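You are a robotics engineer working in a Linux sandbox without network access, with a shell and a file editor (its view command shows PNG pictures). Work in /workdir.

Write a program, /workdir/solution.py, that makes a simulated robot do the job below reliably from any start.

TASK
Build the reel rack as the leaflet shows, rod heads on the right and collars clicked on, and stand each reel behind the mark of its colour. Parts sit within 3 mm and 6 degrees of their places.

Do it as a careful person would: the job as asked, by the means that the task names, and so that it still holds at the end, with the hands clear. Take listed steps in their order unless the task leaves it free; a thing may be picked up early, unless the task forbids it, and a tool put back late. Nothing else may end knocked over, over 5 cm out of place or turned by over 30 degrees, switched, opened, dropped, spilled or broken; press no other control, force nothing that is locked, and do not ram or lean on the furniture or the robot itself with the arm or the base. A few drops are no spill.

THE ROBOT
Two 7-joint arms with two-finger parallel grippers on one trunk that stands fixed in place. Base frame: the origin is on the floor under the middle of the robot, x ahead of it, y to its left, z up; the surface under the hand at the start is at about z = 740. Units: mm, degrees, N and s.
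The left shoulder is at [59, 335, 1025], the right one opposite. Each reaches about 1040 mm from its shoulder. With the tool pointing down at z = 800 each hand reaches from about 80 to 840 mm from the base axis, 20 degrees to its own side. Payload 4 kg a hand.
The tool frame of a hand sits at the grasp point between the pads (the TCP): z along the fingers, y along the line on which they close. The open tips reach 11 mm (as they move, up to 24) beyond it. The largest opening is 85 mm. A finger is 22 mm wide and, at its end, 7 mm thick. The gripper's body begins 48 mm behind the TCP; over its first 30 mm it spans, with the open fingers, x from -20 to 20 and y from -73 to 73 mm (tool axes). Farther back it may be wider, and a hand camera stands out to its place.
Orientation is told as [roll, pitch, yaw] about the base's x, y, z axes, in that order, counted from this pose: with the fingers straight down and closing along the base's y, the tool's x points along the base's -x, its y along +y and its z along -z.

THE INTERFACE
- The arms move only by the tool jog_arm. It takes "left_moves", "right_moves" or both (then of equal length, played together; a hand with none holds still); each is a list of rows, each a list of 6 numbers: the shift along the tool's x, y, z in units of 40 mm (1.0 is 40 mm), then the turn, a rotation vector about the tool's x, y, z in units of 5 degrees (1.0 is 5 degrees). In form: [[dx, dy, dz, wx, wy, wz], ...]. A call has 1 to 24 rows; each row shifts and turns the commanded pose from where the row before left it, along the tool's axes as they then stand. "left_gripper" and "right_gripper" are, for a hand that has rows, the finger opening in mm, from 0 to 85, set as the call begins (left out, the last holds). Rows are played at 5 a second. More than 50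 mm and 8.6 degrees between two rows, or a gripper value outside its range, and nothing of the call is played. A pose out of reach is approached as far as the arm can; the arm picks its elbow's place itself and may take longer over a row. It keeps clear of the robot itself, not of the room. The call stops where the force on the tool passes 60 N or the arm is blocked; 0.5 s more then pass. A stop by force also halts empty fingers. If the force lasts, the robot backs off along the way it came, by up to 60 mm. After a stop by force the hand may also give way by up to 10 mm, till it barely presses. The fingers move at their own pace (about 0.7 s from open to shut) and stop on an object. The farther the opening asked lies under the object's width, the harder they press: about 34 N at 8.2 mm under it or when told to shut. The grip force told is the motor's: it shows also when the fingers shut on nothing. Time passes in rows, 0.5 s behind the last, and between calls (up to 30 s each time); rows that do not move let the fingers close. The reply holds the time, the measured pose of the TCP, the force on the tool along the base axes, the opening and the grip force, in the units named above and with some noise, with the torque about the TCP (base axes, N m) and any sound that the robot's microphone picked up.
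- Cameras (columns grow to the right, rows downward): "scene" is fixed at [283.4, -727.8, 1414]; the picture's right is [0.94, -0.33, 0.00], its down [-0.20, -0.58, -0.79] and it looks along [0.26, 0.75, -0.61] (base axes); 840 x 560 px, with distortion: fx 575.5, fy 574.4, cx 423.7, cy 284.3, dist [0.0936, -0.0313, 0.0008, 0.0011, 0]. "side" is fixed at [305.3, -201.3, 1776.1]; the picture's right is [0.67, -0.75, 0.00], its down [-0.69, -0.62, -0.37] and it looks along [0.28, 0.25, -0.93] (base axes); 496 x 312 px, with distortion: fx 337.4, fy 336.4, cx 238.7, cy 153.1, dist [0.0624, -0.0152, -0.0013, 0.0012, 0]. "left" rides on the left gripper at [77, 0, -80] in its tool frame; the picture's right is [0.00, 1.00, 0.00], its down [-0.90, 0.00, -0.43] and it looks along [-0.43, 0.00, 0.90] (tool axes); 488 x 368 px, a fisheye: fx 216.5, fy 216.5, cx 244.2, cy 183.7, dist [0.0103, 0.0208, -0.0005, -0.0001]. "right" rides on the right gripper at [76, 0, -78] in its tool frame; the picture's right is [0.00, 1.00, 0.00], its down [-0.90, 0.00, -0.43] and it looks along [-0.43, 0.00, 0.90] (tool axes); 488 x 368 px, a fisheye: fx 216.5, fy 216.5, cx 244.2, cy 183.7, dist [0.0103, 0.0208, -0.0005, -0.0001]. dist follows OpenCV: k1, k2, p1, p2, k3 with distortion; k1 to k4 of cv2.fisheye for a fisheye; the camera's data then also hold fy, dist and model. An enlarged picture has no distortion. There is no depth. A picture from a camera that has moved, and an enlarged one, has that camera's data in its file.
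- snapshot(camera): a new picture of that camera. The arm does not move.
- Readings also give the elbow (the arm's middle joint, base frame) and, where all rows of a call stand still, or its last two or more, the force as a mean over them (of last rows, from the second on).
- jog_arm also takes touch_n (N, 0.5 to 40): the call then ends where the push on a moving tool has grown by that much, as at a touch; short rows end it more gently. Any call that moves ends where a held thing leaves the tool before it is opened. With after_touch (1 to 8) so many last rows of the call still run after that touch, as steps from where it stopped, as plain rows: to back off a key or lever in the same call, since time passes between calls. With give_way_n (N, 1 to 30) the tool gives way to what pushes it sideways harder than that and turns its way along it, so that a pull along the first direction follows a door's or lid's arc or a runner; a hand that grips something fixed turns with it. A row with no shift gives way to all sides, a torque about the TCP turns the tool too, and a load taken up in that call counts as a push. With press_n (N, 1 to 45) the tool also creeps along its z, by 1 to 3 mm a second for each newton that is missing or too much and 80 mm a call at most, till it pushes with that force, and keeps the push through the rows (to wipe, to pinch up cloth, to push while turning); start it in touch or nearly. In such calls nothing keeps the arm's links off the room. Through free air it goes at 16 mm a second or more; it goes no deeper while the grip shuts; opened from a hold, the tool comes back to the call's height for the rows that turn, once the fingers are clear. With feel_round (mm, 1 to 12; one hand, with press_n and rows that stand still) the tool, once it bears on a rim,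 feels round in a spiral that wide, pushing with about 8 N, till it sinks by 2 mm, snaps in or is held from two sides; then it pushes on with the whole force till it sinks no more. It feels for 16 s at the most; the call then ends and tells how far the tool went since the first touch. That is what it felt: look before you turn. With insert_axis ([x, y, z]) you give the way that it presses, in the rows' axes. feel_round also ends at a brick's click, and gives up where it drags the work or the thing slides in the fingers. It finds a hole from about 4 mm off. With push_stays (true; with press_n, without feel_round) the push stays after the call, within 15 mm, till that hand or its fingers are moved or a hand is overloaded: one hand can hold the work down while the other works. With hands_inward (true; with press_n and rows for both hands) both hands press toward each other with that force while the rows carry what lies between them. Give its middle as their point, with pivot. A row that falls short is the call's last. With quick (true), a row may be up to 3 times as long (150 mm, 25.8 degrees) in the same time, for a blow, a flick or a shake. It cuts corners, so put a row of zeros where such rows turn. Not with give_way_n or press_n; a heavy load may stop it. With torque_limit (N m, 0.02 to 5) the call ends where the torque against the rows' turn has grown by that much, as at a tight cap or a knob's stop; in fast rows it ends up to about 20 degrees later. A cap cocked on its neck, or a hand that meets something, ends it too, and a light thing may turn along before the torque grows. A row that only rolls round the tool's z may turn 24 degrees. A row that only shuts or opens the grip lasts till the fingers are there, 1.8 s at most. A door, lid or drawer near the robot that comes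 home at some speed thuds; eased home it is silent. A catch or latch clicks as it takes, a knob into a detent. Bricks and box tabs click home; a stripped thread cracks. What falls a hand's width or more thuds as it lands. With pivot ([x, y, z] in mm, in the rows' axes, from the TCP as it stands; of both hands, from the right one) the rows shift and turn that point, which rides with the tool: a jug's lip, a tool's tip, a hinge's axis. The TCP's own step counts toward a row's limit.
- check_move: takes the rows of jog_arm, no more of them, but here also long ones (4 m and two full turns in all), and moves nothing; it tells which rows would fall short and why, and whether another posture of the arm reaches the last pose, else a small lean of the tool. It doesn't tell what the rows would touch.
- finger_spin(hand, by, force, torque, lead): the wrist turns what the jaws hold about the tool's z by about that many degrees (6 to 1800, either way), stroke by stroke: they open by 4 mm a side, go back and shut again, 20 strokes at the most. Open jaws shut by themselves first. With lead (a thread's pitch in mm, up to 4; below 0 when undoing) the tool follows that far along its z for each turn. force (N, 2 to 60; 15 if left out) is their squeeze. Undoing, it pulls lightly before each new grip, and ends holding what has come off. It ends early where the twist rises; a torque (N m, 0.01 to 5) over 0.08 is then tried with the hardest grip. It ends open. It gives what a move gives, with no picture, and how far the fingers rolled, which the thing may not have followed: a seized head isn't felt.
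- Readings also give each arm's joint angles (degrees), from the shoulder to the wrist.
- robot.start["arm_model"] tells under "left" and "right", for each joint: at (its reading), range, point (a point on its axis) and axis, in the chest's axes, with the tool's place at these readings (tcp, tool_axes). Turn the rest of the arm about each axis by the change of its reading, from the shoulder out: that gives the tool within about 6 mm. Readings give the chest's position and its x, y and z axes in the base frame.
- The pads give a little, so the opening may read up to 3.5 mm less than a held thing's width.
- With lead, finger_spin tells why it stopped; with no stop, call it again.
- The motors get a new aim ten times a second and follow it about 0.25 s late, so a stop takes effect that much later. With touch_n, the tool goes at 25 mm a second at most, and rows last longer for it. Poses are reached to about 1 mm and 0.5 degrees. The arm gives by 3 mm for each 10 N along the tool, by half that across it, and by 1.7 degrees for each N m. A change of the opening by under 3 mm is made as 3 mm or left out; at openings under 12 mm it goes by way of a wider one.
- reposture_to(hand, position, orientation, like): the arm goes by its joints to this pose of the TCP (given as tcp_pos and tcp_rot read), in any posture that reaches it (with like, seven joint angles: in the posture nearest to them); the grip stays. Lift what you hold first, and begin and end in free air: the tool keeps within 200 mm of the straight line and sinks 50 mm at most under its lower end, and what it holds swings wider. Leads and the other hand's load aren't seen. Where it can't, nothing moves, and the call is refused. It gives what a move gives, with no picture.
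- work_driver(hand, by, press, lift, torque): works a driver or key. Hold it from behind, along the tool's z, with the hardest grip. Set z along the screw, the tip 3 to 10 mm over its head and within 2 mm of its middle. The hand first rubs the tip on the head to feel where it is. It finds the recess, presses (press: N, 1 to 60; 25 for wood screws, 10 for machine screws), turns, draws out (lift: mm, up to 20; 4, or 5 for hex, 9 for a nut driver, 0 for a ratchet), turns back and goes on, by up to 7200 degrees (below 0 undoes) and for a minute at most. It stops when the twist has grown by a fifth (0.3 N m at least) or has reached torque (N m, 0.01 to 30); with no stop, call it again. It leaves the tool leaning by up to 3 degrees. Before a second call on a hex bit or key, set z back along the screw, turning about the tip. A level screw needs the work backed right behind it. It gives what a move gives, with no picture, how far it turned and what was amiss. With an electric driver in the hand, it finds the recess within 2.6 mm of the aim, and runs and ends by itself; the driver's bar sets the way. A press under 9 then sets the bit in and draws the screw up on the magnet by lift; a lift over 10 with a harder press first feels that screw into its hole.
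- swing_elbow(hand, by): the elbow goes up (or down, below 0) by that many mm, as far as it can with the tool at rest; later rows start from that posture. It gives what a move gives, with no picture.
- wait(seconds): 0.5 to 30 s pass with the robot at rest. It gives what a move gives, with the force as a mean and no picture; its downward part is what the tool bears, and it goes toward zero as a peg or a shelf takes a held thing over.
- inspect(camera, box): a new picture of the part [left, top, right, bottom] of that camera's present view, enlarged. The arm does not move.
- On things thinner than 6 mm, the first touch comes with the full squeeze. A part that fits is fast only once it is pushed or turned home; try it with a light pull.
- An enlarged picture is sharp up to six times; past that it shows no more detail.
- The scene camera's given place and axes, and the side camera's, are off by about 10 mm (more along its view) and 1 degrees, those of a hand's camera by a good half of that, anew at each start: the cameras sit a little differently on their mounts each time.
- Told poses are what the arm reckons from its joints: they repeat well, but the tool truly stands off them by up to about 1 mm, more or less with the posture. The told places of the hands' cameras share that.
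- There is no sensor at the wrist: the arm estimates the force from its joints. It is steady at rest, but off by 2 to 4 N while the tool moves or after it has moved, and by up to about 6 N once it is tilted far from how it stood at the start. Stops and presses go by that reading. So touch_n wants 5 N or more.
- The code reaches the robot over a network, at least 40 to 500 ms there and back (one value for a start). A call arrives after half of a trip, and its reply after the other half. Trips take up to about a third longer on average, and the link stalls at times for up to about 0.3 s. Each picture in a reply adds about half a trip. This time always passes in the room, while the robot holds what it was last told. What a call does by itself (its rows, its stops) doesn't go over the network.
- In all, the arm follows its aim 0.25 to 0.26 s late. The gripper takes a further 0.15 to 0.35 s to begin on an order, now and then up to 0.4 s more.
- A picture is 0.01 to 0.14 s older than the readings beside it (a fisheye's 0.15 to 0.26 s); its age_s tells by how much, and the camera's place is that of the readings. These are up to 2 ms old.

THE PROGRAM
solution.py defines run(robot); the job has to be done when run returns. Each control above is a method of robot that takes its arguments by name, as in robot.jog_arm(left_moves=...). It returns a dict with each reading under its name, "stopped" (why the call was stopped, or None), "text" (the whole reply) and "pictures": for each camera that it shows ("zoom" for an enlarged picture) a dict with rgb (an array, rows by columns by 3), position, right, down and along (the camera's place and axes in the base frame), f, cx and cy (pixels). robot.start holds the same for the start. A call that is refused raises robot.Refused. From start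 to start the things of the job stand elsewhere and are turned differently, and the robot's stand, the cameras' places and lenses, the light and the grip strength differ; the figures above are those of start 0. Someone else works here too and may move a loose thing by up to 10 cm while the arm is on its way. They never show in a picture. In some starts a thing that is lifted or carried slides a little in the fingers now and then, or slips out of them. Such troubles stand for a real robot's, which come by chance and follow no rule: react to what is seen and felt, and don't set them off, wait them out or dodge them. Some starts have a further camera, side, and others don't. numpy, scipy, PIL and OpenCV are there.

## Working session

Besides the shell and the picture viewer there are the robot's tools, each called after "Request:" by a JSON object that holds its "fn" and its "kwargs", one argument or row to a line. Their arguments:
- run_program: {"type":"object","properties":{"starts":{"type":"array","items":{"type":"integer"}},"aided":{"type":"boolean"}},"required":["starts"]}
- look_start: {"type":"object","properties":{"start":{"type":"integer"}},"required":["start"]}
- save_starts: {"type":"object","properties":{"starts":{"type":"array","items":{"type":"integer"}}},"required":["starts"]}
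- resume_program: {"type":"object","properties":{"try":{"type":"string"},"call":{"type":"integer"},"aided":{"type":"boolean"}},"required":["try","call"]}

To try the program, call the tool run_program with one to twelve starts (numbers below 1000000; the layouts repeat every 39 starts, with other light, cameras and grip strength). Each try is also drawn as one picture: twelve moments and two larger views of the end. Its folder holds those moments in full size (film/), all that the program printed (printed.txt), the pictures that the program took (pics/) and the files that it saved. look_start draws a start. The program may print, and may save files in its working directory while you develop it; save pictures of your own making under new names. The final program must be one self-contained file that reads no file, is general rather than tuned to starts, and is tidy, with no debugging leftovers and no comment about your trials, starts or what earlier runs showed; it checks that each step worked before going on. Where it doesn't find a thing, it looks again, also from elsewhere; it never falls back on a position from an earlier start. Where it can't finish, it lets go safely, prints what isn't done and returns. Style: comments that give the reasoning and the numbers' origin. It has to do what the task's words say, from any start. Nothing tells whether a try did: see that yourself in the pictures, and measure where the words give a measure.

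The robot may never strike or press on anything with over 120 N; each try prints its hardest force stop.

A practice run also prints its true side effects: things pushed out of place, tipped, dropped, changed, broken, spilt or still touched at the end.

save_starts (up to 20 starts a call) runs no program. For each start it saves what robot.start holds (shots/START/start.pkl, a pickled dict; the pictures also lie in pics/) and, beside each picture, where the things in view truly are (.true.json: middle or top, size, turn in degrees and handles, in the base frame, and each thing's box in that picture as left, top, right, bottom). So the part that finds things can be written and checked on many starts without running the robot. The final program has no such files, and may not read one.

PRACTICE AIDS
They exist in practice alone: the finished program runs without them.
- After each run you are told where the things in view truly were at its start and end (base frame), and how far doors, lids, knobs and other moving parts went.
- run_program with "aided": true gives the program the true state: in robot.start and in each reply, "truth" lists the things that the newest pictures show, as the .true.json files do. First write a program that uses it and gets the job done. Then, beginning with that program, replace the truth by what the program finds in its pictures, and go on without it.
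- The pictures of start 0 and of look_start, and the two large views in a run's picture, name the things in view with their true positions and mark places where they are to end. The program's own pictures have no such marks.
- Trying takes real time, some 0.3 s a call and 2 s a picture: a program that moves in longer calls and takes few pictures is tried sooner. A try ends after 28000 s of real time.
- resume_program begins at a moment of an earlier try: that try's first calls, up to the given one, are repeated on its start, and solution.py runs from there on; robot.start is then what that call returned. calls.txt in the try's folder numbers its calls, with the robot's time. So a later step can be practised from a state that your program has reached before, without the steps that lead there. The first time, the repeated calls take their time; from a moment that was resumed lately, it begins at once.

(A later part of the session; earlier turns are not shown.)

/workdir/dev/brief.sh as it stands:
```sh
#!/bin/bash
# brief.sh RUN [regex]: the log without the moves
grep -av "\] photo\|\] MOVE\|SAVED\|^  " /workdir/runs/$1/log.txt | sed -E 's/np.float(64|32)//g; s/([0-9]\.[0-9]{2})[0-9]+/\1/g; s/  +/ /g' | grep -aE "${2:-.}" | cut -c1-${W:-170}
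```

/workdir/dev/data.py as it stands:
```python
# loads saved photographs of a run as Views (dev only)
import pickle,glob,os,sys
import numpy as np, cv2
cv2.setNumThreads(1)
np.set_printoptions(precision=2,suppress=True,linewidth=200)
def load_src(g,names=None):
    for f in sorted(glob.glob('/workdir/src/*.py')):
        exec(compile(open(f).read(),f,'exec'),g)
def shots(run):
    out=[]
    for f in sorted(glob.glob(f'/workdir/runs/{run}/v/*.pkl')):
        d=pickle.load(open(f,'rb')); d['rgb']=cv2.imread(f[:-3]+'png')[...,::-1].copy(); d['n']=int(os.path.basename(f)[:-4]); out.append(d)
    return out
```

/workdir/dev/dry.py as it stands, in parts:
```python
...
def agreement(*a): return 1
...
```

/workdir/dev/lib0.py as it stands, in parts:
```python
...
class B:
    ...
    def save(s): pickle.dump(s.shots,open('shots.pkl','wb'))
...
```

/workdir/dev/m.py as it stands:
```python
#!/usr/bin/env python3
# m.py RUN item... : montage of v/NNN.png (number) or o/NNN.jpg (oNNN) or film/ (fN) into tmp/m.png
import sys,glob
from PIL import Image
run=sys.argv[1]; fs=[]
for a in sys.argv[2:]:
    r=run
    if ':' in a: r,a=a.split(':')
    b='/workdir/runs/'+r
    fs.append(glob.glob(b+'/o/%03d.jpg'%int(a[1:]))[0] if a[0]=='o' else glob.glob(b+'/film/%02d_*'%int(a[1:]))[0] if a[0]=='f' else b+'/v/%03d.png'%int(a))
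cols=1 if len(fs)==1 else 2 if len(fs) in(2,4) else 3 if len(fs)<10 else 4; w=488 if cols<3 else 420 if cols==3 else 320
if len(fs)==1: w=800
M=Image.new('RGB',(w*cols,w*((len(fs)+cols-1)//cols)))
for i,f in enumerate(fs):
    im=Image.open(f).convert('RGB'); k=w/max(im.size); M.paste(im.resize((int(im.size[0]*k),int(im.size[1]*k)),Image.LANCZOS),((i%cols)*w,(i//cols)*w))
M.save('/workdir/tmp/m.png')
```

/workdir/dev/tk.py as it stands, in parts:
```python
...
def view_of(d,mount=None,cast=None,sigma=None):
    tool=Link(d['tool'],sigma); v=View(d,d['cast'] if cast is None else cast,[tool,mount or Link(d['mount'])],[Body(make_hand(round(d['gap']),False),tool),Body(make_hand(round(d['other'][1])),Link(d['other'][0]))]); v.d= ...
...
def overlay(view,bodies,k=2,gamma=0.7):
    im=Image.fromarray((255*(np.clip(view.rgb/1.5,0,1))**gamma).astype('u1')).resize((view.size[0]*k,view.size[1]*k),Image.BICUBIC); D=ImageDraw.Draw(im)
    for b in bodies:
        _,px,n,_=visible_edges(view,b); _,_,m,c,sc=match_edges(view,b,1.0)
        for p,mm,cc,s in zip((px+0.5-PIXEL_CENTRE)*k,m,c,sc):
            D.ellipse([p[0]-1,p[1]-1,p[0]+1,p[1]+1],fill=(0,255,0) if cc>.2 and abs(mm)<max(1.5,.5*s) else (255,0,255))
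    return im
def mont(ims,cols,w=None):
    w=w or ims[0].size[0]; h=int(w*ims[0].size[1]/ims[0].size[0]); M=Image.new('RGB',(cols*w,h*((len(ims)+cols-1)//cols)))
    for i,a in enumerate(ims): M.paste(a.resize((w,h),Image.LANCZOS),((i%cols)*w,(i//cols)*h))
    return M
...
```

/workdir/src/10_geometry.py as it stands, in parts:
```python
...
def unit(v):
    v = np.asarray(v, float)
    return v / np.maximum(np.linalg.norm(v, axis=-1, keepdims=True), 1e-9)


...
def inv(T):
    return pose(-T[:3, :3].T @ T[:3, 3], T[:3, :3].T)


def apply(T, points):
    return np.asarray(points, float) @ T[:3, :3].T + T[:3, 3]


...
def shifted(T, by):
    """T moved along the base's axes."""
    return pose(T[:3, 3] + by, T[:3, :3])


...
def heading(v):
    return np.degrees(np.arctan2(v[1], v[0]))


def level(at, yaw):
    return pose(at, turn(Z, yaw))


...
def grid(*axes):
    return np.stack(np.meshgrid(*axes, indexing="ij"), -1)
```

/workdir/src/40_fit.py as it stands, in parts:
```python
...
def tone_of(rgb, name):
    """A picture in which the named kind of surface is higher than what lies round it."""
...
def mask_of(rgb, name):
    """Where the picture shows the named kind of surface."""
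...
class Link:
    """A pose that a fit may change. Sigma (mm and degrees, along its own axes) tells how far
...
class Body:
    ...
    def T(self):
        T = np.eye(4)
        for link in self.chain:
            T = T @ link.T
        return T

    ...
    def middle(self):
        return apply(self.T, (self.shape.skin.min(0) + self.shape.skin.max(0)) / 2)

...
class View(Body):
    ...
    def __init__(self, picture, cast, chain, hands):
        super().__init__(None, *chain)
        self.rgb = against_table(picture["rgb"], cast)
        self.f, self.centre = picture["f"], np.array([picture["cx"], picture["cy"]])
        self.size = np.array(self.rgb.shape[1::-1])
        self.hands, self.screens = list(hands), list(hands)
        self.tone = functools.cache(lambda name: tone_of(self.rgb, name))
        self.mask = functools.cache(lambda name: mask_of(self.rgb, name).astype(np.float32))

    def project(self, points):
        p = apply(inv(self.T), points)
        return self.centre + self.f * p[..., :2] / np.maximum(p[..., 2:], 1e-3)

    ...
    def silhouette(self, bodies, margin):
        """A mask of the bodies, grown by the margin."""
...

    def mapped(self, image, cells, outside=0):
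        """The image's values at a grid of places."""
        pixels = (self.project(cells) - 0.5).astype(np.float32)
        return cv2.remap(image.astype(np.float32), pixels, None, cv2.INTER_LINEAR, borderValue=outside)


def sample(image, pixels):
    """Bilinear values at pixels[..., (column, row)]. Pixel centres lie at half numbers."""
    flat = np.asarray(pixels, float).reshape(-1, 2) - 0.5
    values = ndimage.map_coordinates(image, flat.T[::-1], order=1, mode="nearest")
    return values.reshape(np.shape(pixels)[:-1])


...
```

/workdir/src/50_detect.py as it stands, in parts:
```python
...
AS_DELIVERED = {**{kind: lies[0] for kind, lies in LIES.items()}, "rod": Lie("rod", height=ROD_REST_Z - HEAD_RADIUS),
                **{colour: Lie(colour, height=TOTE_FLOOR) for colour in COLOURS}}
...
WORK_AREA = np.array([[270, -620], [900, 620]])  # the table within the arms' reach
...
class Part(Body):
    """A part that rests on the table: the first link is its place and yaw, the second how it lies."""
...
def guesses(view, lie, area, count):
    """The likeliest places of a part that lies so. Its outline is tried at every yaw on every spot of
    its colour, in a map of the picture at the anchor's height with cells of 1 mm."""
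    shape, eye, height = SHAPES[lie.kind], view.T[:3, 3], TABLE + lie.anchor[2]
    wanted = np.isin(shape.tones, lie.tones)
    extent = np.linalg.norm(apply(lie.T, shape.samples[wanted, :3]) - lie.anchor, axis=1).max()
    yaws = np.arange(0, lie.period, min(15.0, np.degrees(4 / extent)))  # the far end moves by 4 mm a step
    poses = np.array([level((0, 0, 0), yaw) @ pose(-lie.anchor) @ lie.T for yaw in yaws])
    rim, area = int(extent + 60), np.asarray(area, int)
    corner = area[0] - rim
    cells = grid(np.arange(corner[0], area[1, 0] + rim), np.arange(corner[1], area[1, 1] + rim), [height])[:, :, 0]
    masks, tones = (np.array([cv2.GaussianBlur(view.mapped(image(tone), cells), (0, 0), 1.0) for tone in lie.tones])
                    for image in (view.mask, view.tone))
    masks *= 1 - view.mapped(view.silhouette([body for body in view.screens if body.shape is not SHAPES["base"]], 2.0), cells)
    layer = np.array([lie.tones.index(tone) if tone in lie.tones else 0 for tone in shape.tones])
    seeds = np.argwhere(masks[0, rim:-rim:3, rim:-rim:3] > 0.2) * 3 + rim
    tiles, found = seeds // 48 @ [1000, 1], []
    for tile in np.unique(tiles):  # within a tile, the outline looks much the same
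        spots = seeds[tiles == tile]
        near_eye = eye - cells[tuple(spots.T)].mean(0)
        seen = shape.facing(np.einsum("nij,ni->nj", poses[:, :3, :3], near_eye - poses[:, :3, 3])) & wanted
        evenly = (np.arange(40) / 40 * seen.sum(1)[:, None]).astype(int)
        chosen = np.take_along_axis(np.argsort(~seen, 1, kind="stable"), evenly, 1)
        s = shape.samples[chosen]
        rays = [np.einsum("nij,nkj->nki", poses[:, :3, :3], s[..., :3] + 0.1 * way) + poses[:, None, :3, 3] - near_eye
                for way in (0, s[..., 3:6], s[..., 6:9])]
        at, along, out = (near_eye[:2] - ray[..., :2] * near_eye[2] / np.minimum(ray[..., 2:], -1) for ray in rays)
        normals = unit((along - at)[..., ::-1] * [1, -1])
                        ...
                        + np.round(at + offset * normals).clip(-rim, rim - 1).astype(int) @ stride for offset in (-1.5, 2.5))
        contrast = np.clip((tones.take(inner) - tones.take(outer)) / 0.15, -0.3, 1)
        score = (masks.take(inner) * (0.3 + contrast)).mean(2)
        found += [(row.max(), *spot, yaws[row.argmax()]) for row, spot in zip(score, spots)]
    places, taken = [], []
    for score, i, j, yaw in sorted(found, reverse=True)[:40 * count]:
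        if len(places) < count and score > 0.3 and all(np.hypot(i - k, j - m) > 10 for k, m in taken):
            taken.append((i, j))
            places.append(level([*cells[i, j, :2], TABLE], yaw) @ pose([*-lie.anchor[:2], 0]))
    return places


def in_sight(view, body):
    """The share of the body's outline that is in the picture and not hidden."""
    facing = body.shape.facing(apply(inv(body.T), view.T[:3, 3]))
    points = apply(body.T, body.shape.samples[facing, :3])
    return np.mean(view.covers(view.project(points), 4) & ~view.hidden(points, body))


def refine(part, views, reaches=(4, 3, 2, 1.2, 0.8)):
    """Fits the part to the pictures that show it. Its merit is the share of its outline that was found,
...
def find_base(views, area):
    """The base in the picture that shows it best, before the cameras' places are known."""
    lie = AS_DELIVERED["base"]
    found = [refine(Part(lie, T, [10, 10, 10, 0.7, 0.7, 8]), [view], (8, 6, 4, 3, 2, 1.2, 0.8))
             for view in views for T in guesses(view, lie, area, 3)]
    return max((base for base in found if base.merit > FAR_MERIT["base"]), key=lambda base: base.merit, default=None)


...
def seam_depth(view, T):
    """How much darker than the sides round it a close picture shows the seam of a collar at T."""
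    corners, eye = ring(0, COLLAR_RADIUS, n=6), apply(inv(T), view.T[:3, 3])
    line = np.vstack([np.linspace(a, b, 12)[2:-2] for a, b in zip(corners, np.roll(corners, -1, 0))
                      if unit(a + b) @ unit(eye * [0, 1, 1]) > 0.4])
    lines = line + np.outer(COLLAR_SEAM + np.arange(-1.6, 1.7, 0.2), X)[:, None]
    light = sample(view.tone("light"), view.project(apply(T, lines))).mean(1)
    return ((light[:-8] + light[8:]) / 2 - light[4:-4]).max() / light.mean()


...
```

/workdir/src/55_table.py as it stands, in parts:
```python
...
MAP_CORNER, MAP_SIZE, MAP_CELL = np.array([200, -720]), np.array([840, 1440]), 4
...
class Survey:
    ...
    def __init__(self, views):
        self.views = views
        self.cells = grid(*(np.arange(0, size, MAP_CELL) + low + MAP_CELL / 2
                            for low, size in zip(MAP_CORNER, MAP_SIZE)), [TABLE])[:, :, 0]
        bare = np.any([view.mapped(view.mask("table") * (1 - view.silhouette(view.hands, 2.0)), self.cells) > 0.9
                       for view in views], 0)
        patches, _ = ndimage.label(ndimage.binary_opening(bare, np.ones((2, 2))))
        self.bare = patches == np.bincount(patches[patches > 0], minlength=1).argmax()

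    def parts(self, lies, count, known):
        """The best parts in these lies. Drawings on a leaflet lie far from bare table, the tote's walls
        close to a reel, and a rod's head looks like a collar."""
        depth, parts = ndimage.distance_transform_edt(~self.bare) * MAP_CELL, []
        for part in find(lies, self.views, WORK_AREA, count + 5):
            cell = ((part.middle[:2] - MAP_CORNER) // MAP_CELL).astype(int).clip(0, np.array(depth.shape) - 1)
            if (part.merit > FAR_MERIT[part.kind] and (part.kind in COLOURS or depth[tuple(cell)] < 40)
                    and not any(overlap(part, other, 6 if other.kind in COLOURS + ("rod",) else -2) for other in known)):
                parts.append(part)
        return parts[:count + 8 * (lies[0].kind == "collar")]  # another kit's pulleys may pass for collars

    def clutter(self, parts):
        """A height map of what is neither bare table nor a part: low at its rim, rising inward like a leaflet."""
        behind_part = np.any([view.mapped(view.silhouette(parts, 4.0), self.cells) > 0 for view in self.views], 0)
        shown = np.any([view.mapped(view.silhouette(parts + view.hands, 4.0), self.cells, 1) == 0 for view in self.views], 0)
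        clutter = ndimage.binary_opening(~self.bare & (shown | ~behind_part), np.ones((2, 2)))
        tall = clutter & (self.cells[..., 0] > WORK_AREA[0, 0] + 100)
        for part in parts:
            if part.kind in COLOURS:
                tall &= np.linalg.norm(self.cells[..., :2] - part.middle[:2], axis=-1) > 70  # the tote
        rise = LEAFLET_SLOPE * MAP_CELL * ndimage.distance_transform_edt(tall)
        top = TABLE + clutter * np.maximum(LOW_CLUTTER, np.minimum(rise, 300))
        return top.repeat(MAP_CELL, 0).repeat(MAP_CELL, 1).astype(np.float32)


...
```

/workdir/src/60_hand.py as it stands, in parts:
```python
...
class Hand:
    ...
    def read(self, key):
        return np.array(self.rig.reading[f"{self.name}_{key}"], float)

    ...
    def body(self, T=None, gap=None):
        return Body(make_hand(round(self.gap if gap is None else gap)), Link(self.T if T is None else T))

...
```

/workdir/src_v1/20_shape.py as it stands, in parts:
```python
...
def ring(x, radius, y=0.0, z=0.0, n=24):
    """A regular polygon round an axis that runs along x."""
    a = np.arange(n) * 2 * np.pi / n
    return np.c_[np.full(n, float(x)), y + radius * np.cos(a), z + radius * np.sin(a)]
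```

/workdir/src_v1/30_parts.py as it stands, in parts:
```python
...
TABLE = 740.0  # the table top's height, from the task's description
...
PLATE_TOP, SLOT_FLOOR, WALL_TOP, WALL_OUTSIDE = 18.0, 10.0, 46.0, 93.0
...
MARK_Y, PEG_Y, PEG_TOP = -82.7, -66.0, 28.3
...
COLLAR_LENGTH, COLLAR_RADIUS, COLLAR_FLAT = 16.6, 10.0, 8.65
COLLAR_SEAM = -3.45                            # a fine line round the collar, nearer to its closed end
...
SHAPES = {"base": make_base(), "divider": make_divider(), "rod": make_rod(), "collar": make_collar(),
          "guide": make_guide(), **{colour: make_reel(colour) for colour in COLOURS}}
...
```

View /workdir/tmp/m.png

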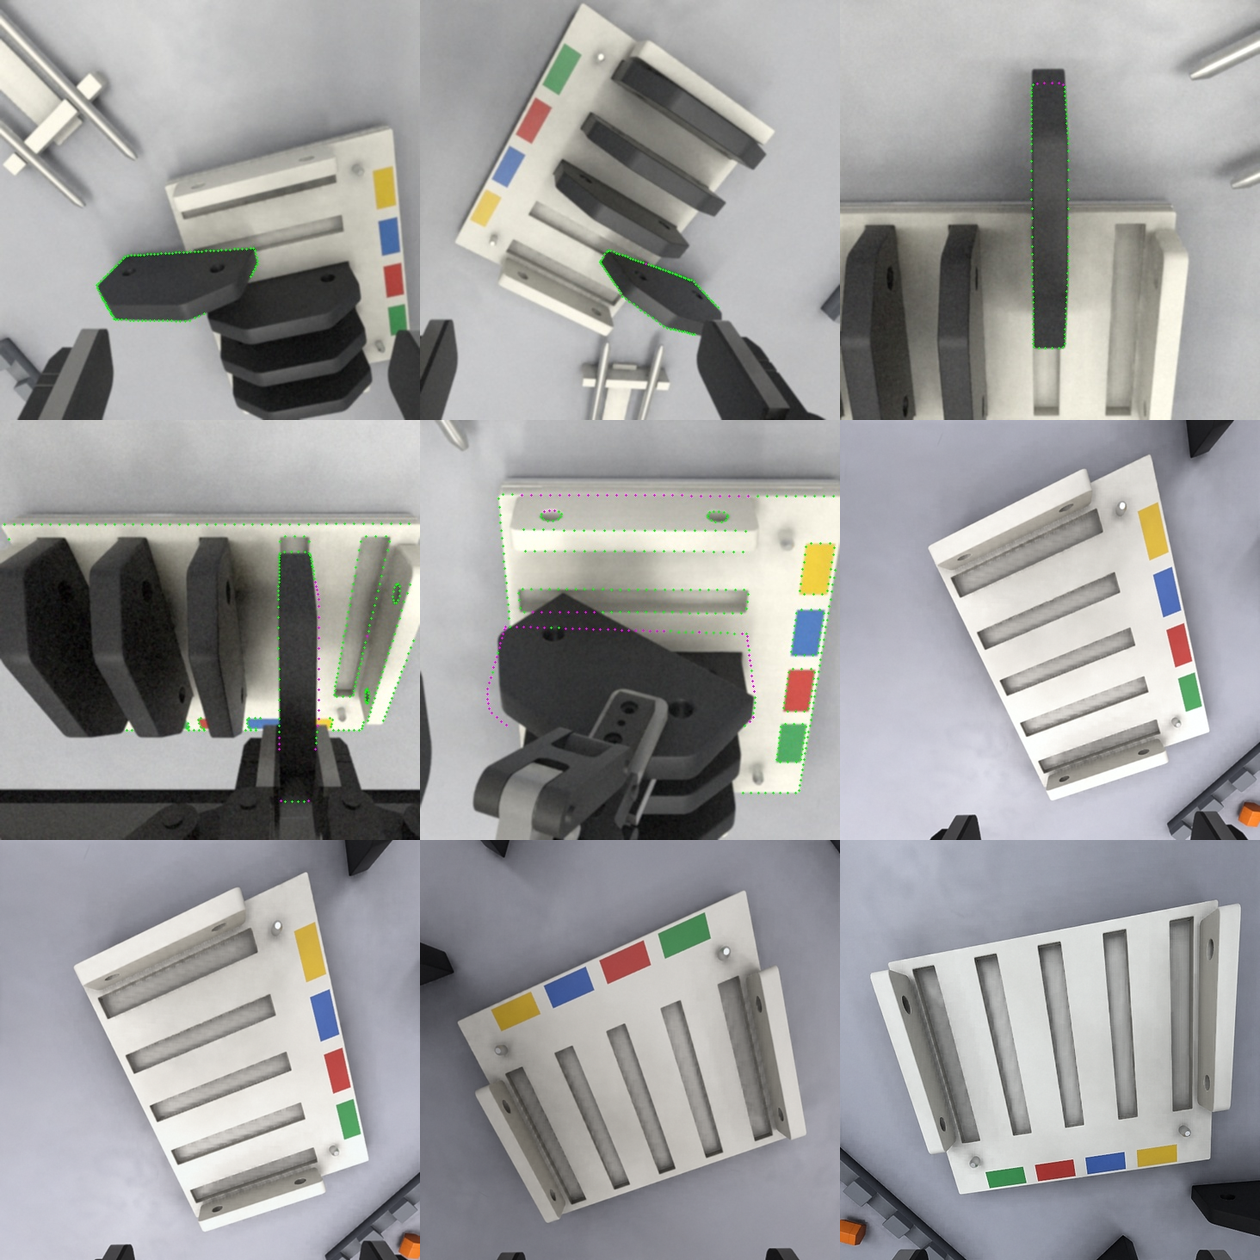

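```bash
cd /workdir; python3 - <<'E'
p='src/40_fit.py'; s=open(p).read()
s=s.replace('''    def mapped(self, image, cells, outside=0):
        """The image's values at a grid of places."""
        pixels = (self.project(cells) - 0.5).astype(np.float32)
        return cv2.remap(image.astype(np.float32), pixels, None, cv2.INTER_LINEAR, borderValue=outside)
''','''    def mapped(self, image, first, counts, cell, outside=0):
        """The image's values on a level grid: so many cells along x and y, from the place of the first."""
        lens = np.array([[self.f, 0, self.centre[0] - 0.5], [0, self.f, self.centre[1] - 0.5], [0, 0, 1]])
        to_picture = lens @ inv(self.T)[:3] @ np.array([[*cell * Y, 0], [*cell * X, 0], [*first, 1]]).T
        return cv2.warpPerspective(image.astype(np.float32), to_picture, (int(counts[1]), int(counts[0])),
                                   flags=cv2.INTER_LINEAR | cv2.WARP_INVERSE_MAP, borderValue=outside)
''')
s=s.replace('''        self.tone = functools.cache(lambda name: tone_of(self.rgb, name))
        self.mask = functools.cache(lambda name: mask_of(self.rgb, name).astype(np.float32))
''','''        self.tone = functools.cache(functools.partial(tone_of, self.rgb))
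        self.mask = functools.cache(functools.partial(mask_of, self.rgb))
''')
open(p,'w').write(s)
p='src/50_detect.py'; s=open(p).read()
s=s.replace('''    corner = area[0] - rim
    cells = grid(np.arange(corner[0], area[1, 0] + rim), np.arange(corner[1], area[1, 1] + rim), [height])[:, :, 0]
    masks, tones = (np.array([cv2.GaussianBlur(view.mapped(image(tone), cells), (0, 0), 1.0) for tone in lie.tones])
                    for image in (view.mask, view.tone))
    masks *= 1 - view.mapped(view.silhouette([body for body in view.screens if body.shape is not SHAPES["base"]], 2.0), cells)
''','''    corner = area[0] - rim
    cells = (*corner, height), area[1] + rim - corner, 1
    masks, tones = (np.array([cv2.GaussianBlur(view.mapped(image(tone), *cells), (0, 0), 1.0) for tone in lie.tones])
                    for image in (view.mask, view.tone))
    masks *= 1 - view.mapped(view.silhouette([body for body in view.screens if body.shape is not SHAPES["base"]], 2.0), *cells)
''')
s=s.replace("near_eye = eye - cells[tuple(spots.T)].mean(0)","near_eye = eye - (*corner + spots.mean(0), height)")
s=s.replace("level([*cells[i, j, :2], TABLE], yaw)","level([*corner + (i, j), TABLE], yaw)")
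s=s.replace('''    """How much darker than the sides round it a close picture shows the seam of a collar at T."""
    corners, eye = ring(0, COLLAR_RADIUS, n=6), apply(inv(T), view.T[:3, 3])
    line = np.vstack([np.linspace(a, b, 12)[2:-2] for a, b in zip(corners, np.roll(corners, -1, 0))
                      if unit(a + b) @ unit(eye * [0, 1, 1]) > 0.4])
    lines = line + np.outer(COLLAR_SEAM + np.arange(-1.6, 1.7, 0.2), X)[:, None]
    light = sample(view.tone("light"), view.project(apply(T, lines))).mean(1)
    return ((light[:-8] + light[8:]) / 2 - light[4:-4]).max() / light.mean()
''','''    """How much darker than the face round it a close picture shows the seam of a collar at T, on its clearest face."""
    corners, eye = ring(0, COLLAR_RADIUS, n=6), apply(inv(T), view.T[:3, 3])
    faces = np.array([np.linspace(a, b, 20)[4:-4] for a, b in zip(corners, np.roll(corners, -1, 0))
                      if unit(a + b) @ unit(eye * [0, 1, 1]) > 0.4])
    lines = faces + np.outer(COLLAR_SEAM + np.linspace(-1.5, 1.5, 31), X)[:, None, None]
    light = sample(view.tone("light"), view.project(apply(T, lines))).mean(2)
    return (((light[:-10] + light[10:]) / 2 - light[5:-5]) / light.mean(0)).max()
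''')
open(p,'w').write(s)
p='src/55_table.py'; s=open(p).read()
s=s.replace('''        bare = np.any([view.mapped(view.mask("table") * (1 - view.silhouette(view.hands, 2.0)), self.cells) > 0.9
                       for view in views], 0)
''','''        bare = self.highest(lambda view: view.mask("table") * (1 - view.silhouette(view.hands, 2.0))) > 0.9
''')
s=s.replace('''    def parts(self, lies''','''    def highest(self, image_of):
        """For each cell, the highest value that the views' images have there."""
        return np.max([view.mapped(image_of(view), self.cells[0, 0], self.cells.shape, MAP_CELL) for view in self.views], 0)

    def parts(self, lies''')
s=s.replace('''        behind_part = np.any([view.mapped(view.silhouette(parts, 4.0), self.cells) > 0 for view in self.views], 0)
        shown = np.any([view.mapped(view.silhouette(parts + view.hands, 4.0), self.cells, 1) == 0 for view in self.views], 0)
''','''        behind_part = self.highest(lambda view: view.silhouette(parts, 4.0)) > 0
        shown = self.highest(lambda view: 1 - view.silhouette(parts + view.hands, 4.0)) > 0.99
''')
open(p,'w').write(s)
p='src/40_fit.py'; s=open(p).read()
s=s.replace("counts, cell, outside=0):","counts, cell):").replace(", borderValue=outside)",")")
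open(p,'w').write(s)
E
cat > dev/dbg6.py <<'E'
exec(open('/workdir/dev/tk.py').read())
import time
for d in shots('014_start3'):
    if 'calibrate' in d['tag'] and d['n']<68:
        v=view_of(d); t0=time.process_time(); lie=AS_DELIVERED['base']
        area=WORK_AREA if 'wide' in d['tag'] else np.array([461,-25])+[[-170],[170]]
        f=[(T[:2,3].round(),round(heading(T[:3,0])),(p:=refine(Part(lie,T,[10,10,10,.7,.7,8]),[v],(8,6,4,3,2,1.2,.8))).middle.round(),round(float(p.merit),2)) for T in guesses(v,lie,area,3)]
        print(d['n'],d['hand'],'%.1fs'%(time.process_time()-t0),*f)
E
python3 dev/dbg6.py 2>&1 | sed 's/array//g' | cut -c1-220
```

```text
3 left 0.5s (([452., -46.]), 148, ([461., -31., 763.]), 0.96) (([461., -52.]), 148, ([468., -36., 762.]), 0.56) (([443., -40.]), 148, ([453., -25., 765.]), 0.49)
4 right 0.1s
6 left 0.4s (([663., 187.]), 118, ([681., 194., 760.]), 0.13) (([609., 194.]), 109, ([628., 199., 759.]), 0.15) (([633., 188.]), 116, ([647., 195., 764.]), 0.14)
7 right 0.3s (([455., -43.]), 148, ([463., -26., 751.]), 0.96) (([464., -49.]), 148, ([470., -31., 751.]), 0.38) (([446., -37.]), 148, ([455., -21., 751.]), 0.46)
10 right 0.2s (([452., -41.]), 148, ([463., -24., 750.]), 1.0) (([443., -35.]), 148, ([454., -23., 767.]), 0.33)
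14 left 0.4s (([452., -46.]), 148, ([461., -31., 763.]), 0.95) (([443., -40.]), 148, ([453., -25., 765.]), 0.5) (([461., -52.]), 148, ([468., -36., 763.]), 0.55)
15 right 0.1s
17 left 0.4s (([636., 187.]), 118, ([652., 198., 765.]), 0.14) (([613., 197.]), 107, ([628., 201., 760.]), 0.12) (([657., 187.]), 118, ([669., 194., 761.]), 0.15)
18 right 0.3s (([455., -43.]), 148, ([463., -27., 751.]), 0.96) (([464., -49.]), 148, ([470., -31., 751.]), 0.37) (([448., -40.]), 150, ([455., -22., 751.]), 0.47)
20 left 0.3s (([452., -46.]), 148, ([461., -31., 764.]), 0.94) (([461., -52.]), 148, ([468., -36., 764.]), 0.41) (([443., -40.]), 148, ([456., -28., 764.]), 0.32)
21 right 0.3s (([449., -43.]), 148, ([461., -24., 752.]), 0.95) (([458., -49.]), 148, ([469., -28., 752.]), 0.55) (([440., -37.]), 148, ([452., -20., 756.]), 0.47)
23 left 0.4s (([451., -43.]), 146, ([461., -31., 763.]), 0.66) (([463., -45.]), 153, ([461., -31., 763.]), 0.7) (([460., -49.]), 146, ([470., -35., 766.]), 0.37)
24 right 0.3s (([458., -49.]), 148, ([461., -29., 752.]), 0.93) (([449., -43.]), 148, ([453., -24., 751.]), 0.51) (([463., -55.]), 146, ([479., -47., 786.]), 0.33)
27 right 0.2s (([452., -41.]), 148, ([463., -23., 750.]), 1.0) (([443., -35.]), 148, ([454., -22., 767.]), 0.31)
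29 right 0.2s (([452., -44.]), 148, ([461., -28., 750.]), 1.0) (([445., -41.]), 150, ([454., -28., 770.]), 0.28) (([457., -50.]), 146, ([465., -34., 766.]), 0.34)
31 right 0.2s (([446., -44.]), 148, ([456., -26., 750.]), 1.0) (([455., -50.]), 148, ([460., -33., 763.]), 0.36) (([439., -41.]), 150, ([449., -29., 771.]), 0.25)
34 left 0.2s (([449., -44.]), 148, ([458., -29., 763.]), 1.0) (([458., -50.]), 148, ([466., -35., 763.]), 0.42) (([440., -38.]), 148, ([448., -23., 763.]), 0.43)
36 left 0.2s (([458., -44.]), 148, ([465., -29., 763.]), 1.0) (([449., -38.]), 148, ([458., -24., 763.]), 0.38) (([467., -50.]), 148, ([474., -35., 763.]), 0.46)
38 left 0.2s (([454., -35.]), 146, ([465., -21., 763.]), 1.0) (([463., -41.]), 146, ([474., -27., 763.]), 0.45) (([446., -29.]), 148, ([456., -15., 763.]), 0.4)
43 left 0.4s (([452., -46.]), 148, ([461., -31., 764.]), 0.96) (([460., -49.]), 146, ([469., -36., 762.]), 0.55) (([443., -40.]), 148, ([453., -25., 765.]), 0.47)
44 right 0.1s
46 left 0.4s (([672., 184.]), 120, ([688., 192., 763.]), 0.14) (([624., 265.]), 63, ([637., 258., 766.]), 0.16) (([660., 188.]), 116, ([676., 194., 760.]), 0.14)
47 right 0.3s (([455., -43.]), 148, ([463., -27., 751.]), 0.96) (([464., -49.]), 148, ([470., -31., 751.]), 0.38) (([448., -40.]), 150, ([455., -22., 751.]), 0.45)
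49 left 0.3s (([452., -46.]), 148, ([461., -31., 764.]), 0.94) (([461., -52.]), 148, ([468., -36., 765.]), 0.45) (([443., -40.]), 148, ([456., -28., 762.]), 0.33)
50 right 0.3s (([449., -43.]), 148, ([460., -24., 752.]), 0.95) (([442., -40.]), 150, ([450., -31., 774.]), 0.43) (([458., -49.]), 148, ([468., -29., 752.]), 0.56)
52 left 0.4s (([452., -46.]), 148, ([460., -31., 763.]), 0.64) (([463., -45.]), 153, ([460., -31., 763.]), 0.69) (([461., -52.]), 148, ([470., -35., 766.]), 0.36)
53 right 0.3s (([458., -49.]), 148, ([461., -29., 752.]), 0.93) (([449., -43.]), 148, ([453., -24., 751.]), 0.51) (([463., -55.]), 146, ([479., -47., 786.]), 0.34)
56 right 0.2s (([452., -41.]), 148, ([463., -23., 750.]), 1.0) (([443., -35.]), 148, ([454., -22., 767.]), 0.33)
58 right 0.3s (([452., -44.]), 148, ([461., -28., 750.]), 1.0) (([445., -41.]), 150, ([456., -28., 766.]), 0.29) (([457., -50.]), 146, ([466., -34., 766.]), 0.33)
60 right 0.2s (([449., -47.]), 148, ([456., -26., 750.]), 1.0) (([440., -41.]), 148, ([451., -28., 764.]), 0.31)
63 left 0.2s (([449., -44.]), 148, ([457., -29., 763.]), 1.0) (([458., -50.]), 148, ([466., -35., 763.]), 0.44) (([440., -38.]), 148, ([448., -23., 763.]), 0.43)
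65 left 0.3s (([454., -44.]), 146, ([465., -30., 763.]), 1.0) (([463., -50.]), 146, ([474., -35., 763.]), 0.46) (([446., -38.]), 148, ([456., -24., 763.]), 0.42)
67 left 0.3s (([454., -35.]), 146, ([466., -21., 763.]), 1.0) (([463., -41.]), 146, ([475., -27., 763.]), 0.47) (([446., -29.]), 148, ([457., -16., 763.]), 0.4)
```

```bash
cd /workdir; W=1200 dev/brief.sh 014_start3 "survey" | head -3 | sed -E 's/\.0,/,/g'; dev/m.py 014_start3 276 $(grep -a "photo.*wide_views" runs/014_start3/log.txt | awk '{print substr($1,2)}' | awk '$1>276 && $1<290' | head -3 | tr '\n' ' ')
```

```text
[67 132s] survey [('green', 0, 702, 186, 795, 0.67), ('red', 0, 696, 237, 793, 0.65), ('blue', 0, 687, 338, 793, 0.76), ('yellow', 0, 691, 289, 793, 0.63), ('rod', 0, 677, -291, 758, 0.74), ('rod', 0, 628, -292, 758, 0.69), ('divider', 0, 538, 364, 771, 0.92), ('divider', 0, 409, 140, 771, 0.79), ('divider', 0, 466, 272, 771, 0.79), ('divider', 0, 535, 234, 771, 0.77), ('divider', 0, 566, 123, 771, 0.61), ('guide', 0, 636, -25, 749, 0.53), ('collar', 0, 572, 548, 749, 0.88), ('collar', 0, 576, 604, 749, 0.85), ('collar', 0, 577, 493, 749, 0.82), ('collar', 0, 575, 438, 749, 0.78)] rack [461.22 -26.36 764.5 ]
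[287 588s] survey [('green', 0, 700, 187, 794, 0.89), ('red', 0, 695, 237, 794, 0.8), ('blue', 0, 685, 340, 793, 0.88), ('yellow', 0, 690, 287, 793, 0.78), ('guide', 0, 637, -27, 750, 0.78), ('collar', 0, 679, -48, 749, 1.0), ('collar', 1, 576, 438, 748, 0.96), ('collar', 1, 573, 549, 748, 0.95), ('collar', 1, 578, 494, 748, 0.94), ('collar', 1, 577, 603, 748, 0.88), ('collar', 0, 699, 126, 749, 0.74)] rack [ 402.39 -101.65 764.5 ]
[344 714s] survey [('green', 0, 700, 187, 794, 0.76), ('red', 0, 695, 237, 794, 0.76), ('blue', 0, 685, 339, 793, 0.89), ('yellow', 0, 690, 287, 793, 0.77), ('guide', 0, 637, -26, 750, 0.78), ('collar', 1, 575, 438, 748, 0.92), ('collar', 1, 573, 549, 748, 0.92), ('collar', 0, 578, 493, 749, 0.91), ('collar', 1, 577, 603, 748, 0.86), ('collar', 0, 644, 118, 749, 0.73)] rack [ 402.19 -101.71 764.5 ]
```

View /workdir/tmp/m.png

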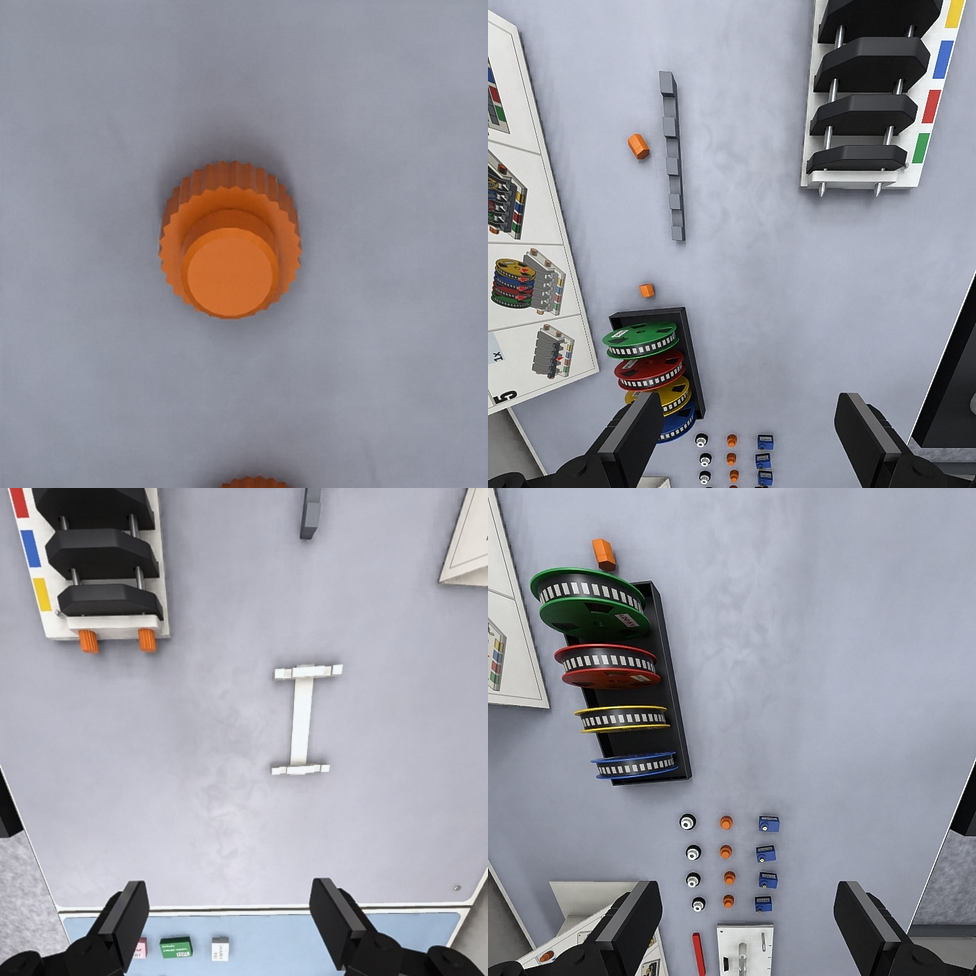

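```bash
cd /workdir; python3 - <<'E'
p='src/50_detect.py'; s=open(p).read()
s=s.replace('''    """The base in the picture that shows it best, before the cameras' places are known."""
    lie = AS_DELIVERED["base"]
    found = [refine(Part(lie, T, [10, 10, 10, 0.7, 0.7, 8]), [view], (8, 6, 4, 3, 2, 1.2, 0.8))
             for view in views for T in guesses(view, lie, area, 3)]
''','''    """The base in the picture that shows it best, while the cameras' places are still unknown, most of all in depth."""
    lie = AS_DELIVERED["base"]
    starts = [(view, shifted(T, depth * unit(apply(T, (0, MARK_Y, PLATE_TOP)) - view.T[:3, 3])))
              for view in views for T in guesses(view, lie, area, 2) for depth in (-12, 0, 12)]
    found = [refine(Part(lie, T, [10, 10, 10, 0.7, 0.7, 8]), [view], (8, 6, 4, 3, 2, 1.2, 0.8)) for view, T in starts]
''')
open(p,'w').write(s)
E
cat > dev/dbg6.py <<'E'
exec(open('/workdir/dev/tk.py').read())
import time
S=shots('014_start3'); M={d['hand']:Link(d['mount']) for d in S}
V=[view_of(d,M[d['hand']]) for d in S if 'wide' in d['tag'] and 40<d['n']<60]
lie=AS_DELIVERED['collar']
t0=time.process_time()
for v in V: print(v.d['n'],v.d['hand'],v.d['tool'][:3,3].round(),[T[:2,3].round() for T in guesses(v,lie,WORK_AREA,7)])
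print(time.process_time()-t0)
ims=[]
for at,yaw in(((678,-49),120),((701,124),99)):
    p=refine(Part(lie,level((*at,TABLE),yaw)),V); print(p.middle,p.merit,[(round(in_sight(v,p),2),round(agreement(v,p),2)) for v in V])
    for v in V:
        c=v.project(p.middle)*4
        ims.append(overlay(v,[p],4).crop((c[0]-90,c[1]-90,c[0]+90,c[1]+90)))
mont(ims,8).save('/workdir/tmp/m.png')
E
python3 dev/dbg6.py 2>&1 | sed 's/array//g;s/np.float64//g' | cut -c1-220
```

```text
43 left [ 538.  130. 1040.] [([576., 493.]), ([681., -50.]), ([576., 439.]), ([702., 127.]), ([570., 550.]), ([576., 505.]), ([576., 559.])]
44 right [ 541. -371. 1038.] [([ 633., -395.]), ([ 684., -392.]), ([ 690., -401.]), ([ 639., -404.]), ([ 675., -386.]), ([ 675., -398.]), ([ 627., -404.])]
46 left [ 541.  368. 1041.] [([579., 601.]), ([576., 547.]), ([582., 490.]), ([579., 436.]), ([705., 124.]), ([570., 556.]), ([573., 610.])]
47 right [ 540. -131. 1039.] [([699., 127.]), ([678., -47.]), ([ 687., -404.]), ([ 636., -404.]), ([ 639., -416.]), ([ 687., -392.]), ([ 678., -398.])]
49 left [ 400.  219. 1040.] [([573., 550.]), ([576., 604.]), ([702., 127.]), ([582., 613.]), ([579., 559.]), ([567., 541.]), ([714., 127.])]
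50 right [ 400. -220. 1039.] [([678., -47.]), ([ 690., -398.]), ([ 639., -401.]), ([ 699., -404.]), ([ 630., -395.]), ([ 648., -407.]), ([ 684., -389.])]
52 left [ 660.  220. 1040.] [([702., 124.]), ([681., -50.]), ([573., 547.]), ([576., 436.]), ([576., 493.]), ([576., 604.]), ([567., 556.])]
53 right [ 660. -221. 1039.] [([ 681., -398.]), ([ 630., -401.]), ([675., -47.]), ([ 687., -407.]), ([ 675., -407.]), ([ 624., -410.]), ([ 636., -410.])]
0.30109467599999995
[679.96 -47.62 749.06] 0.5835353757989862 [((1.0), (0.98)), ((0.0), (0.0)), ((0.0), (0.0)), ((1.0), (0.62)), ((0.41), (0.88)), ((1.0), (0.27)), ((1.0), (0.55)), ((1.0), (0.36))]
[702.32 124.22 748.81] 0.578125 [((1.0), (0.73)), ((0.0), (0.0)), ((1.0), (0.52)), ((1.0), (0.0)), ((1.0), (0.67)), ((0.0), (0.0)), ((1.0), (0.97)), ((0.0), (0.0))]
```

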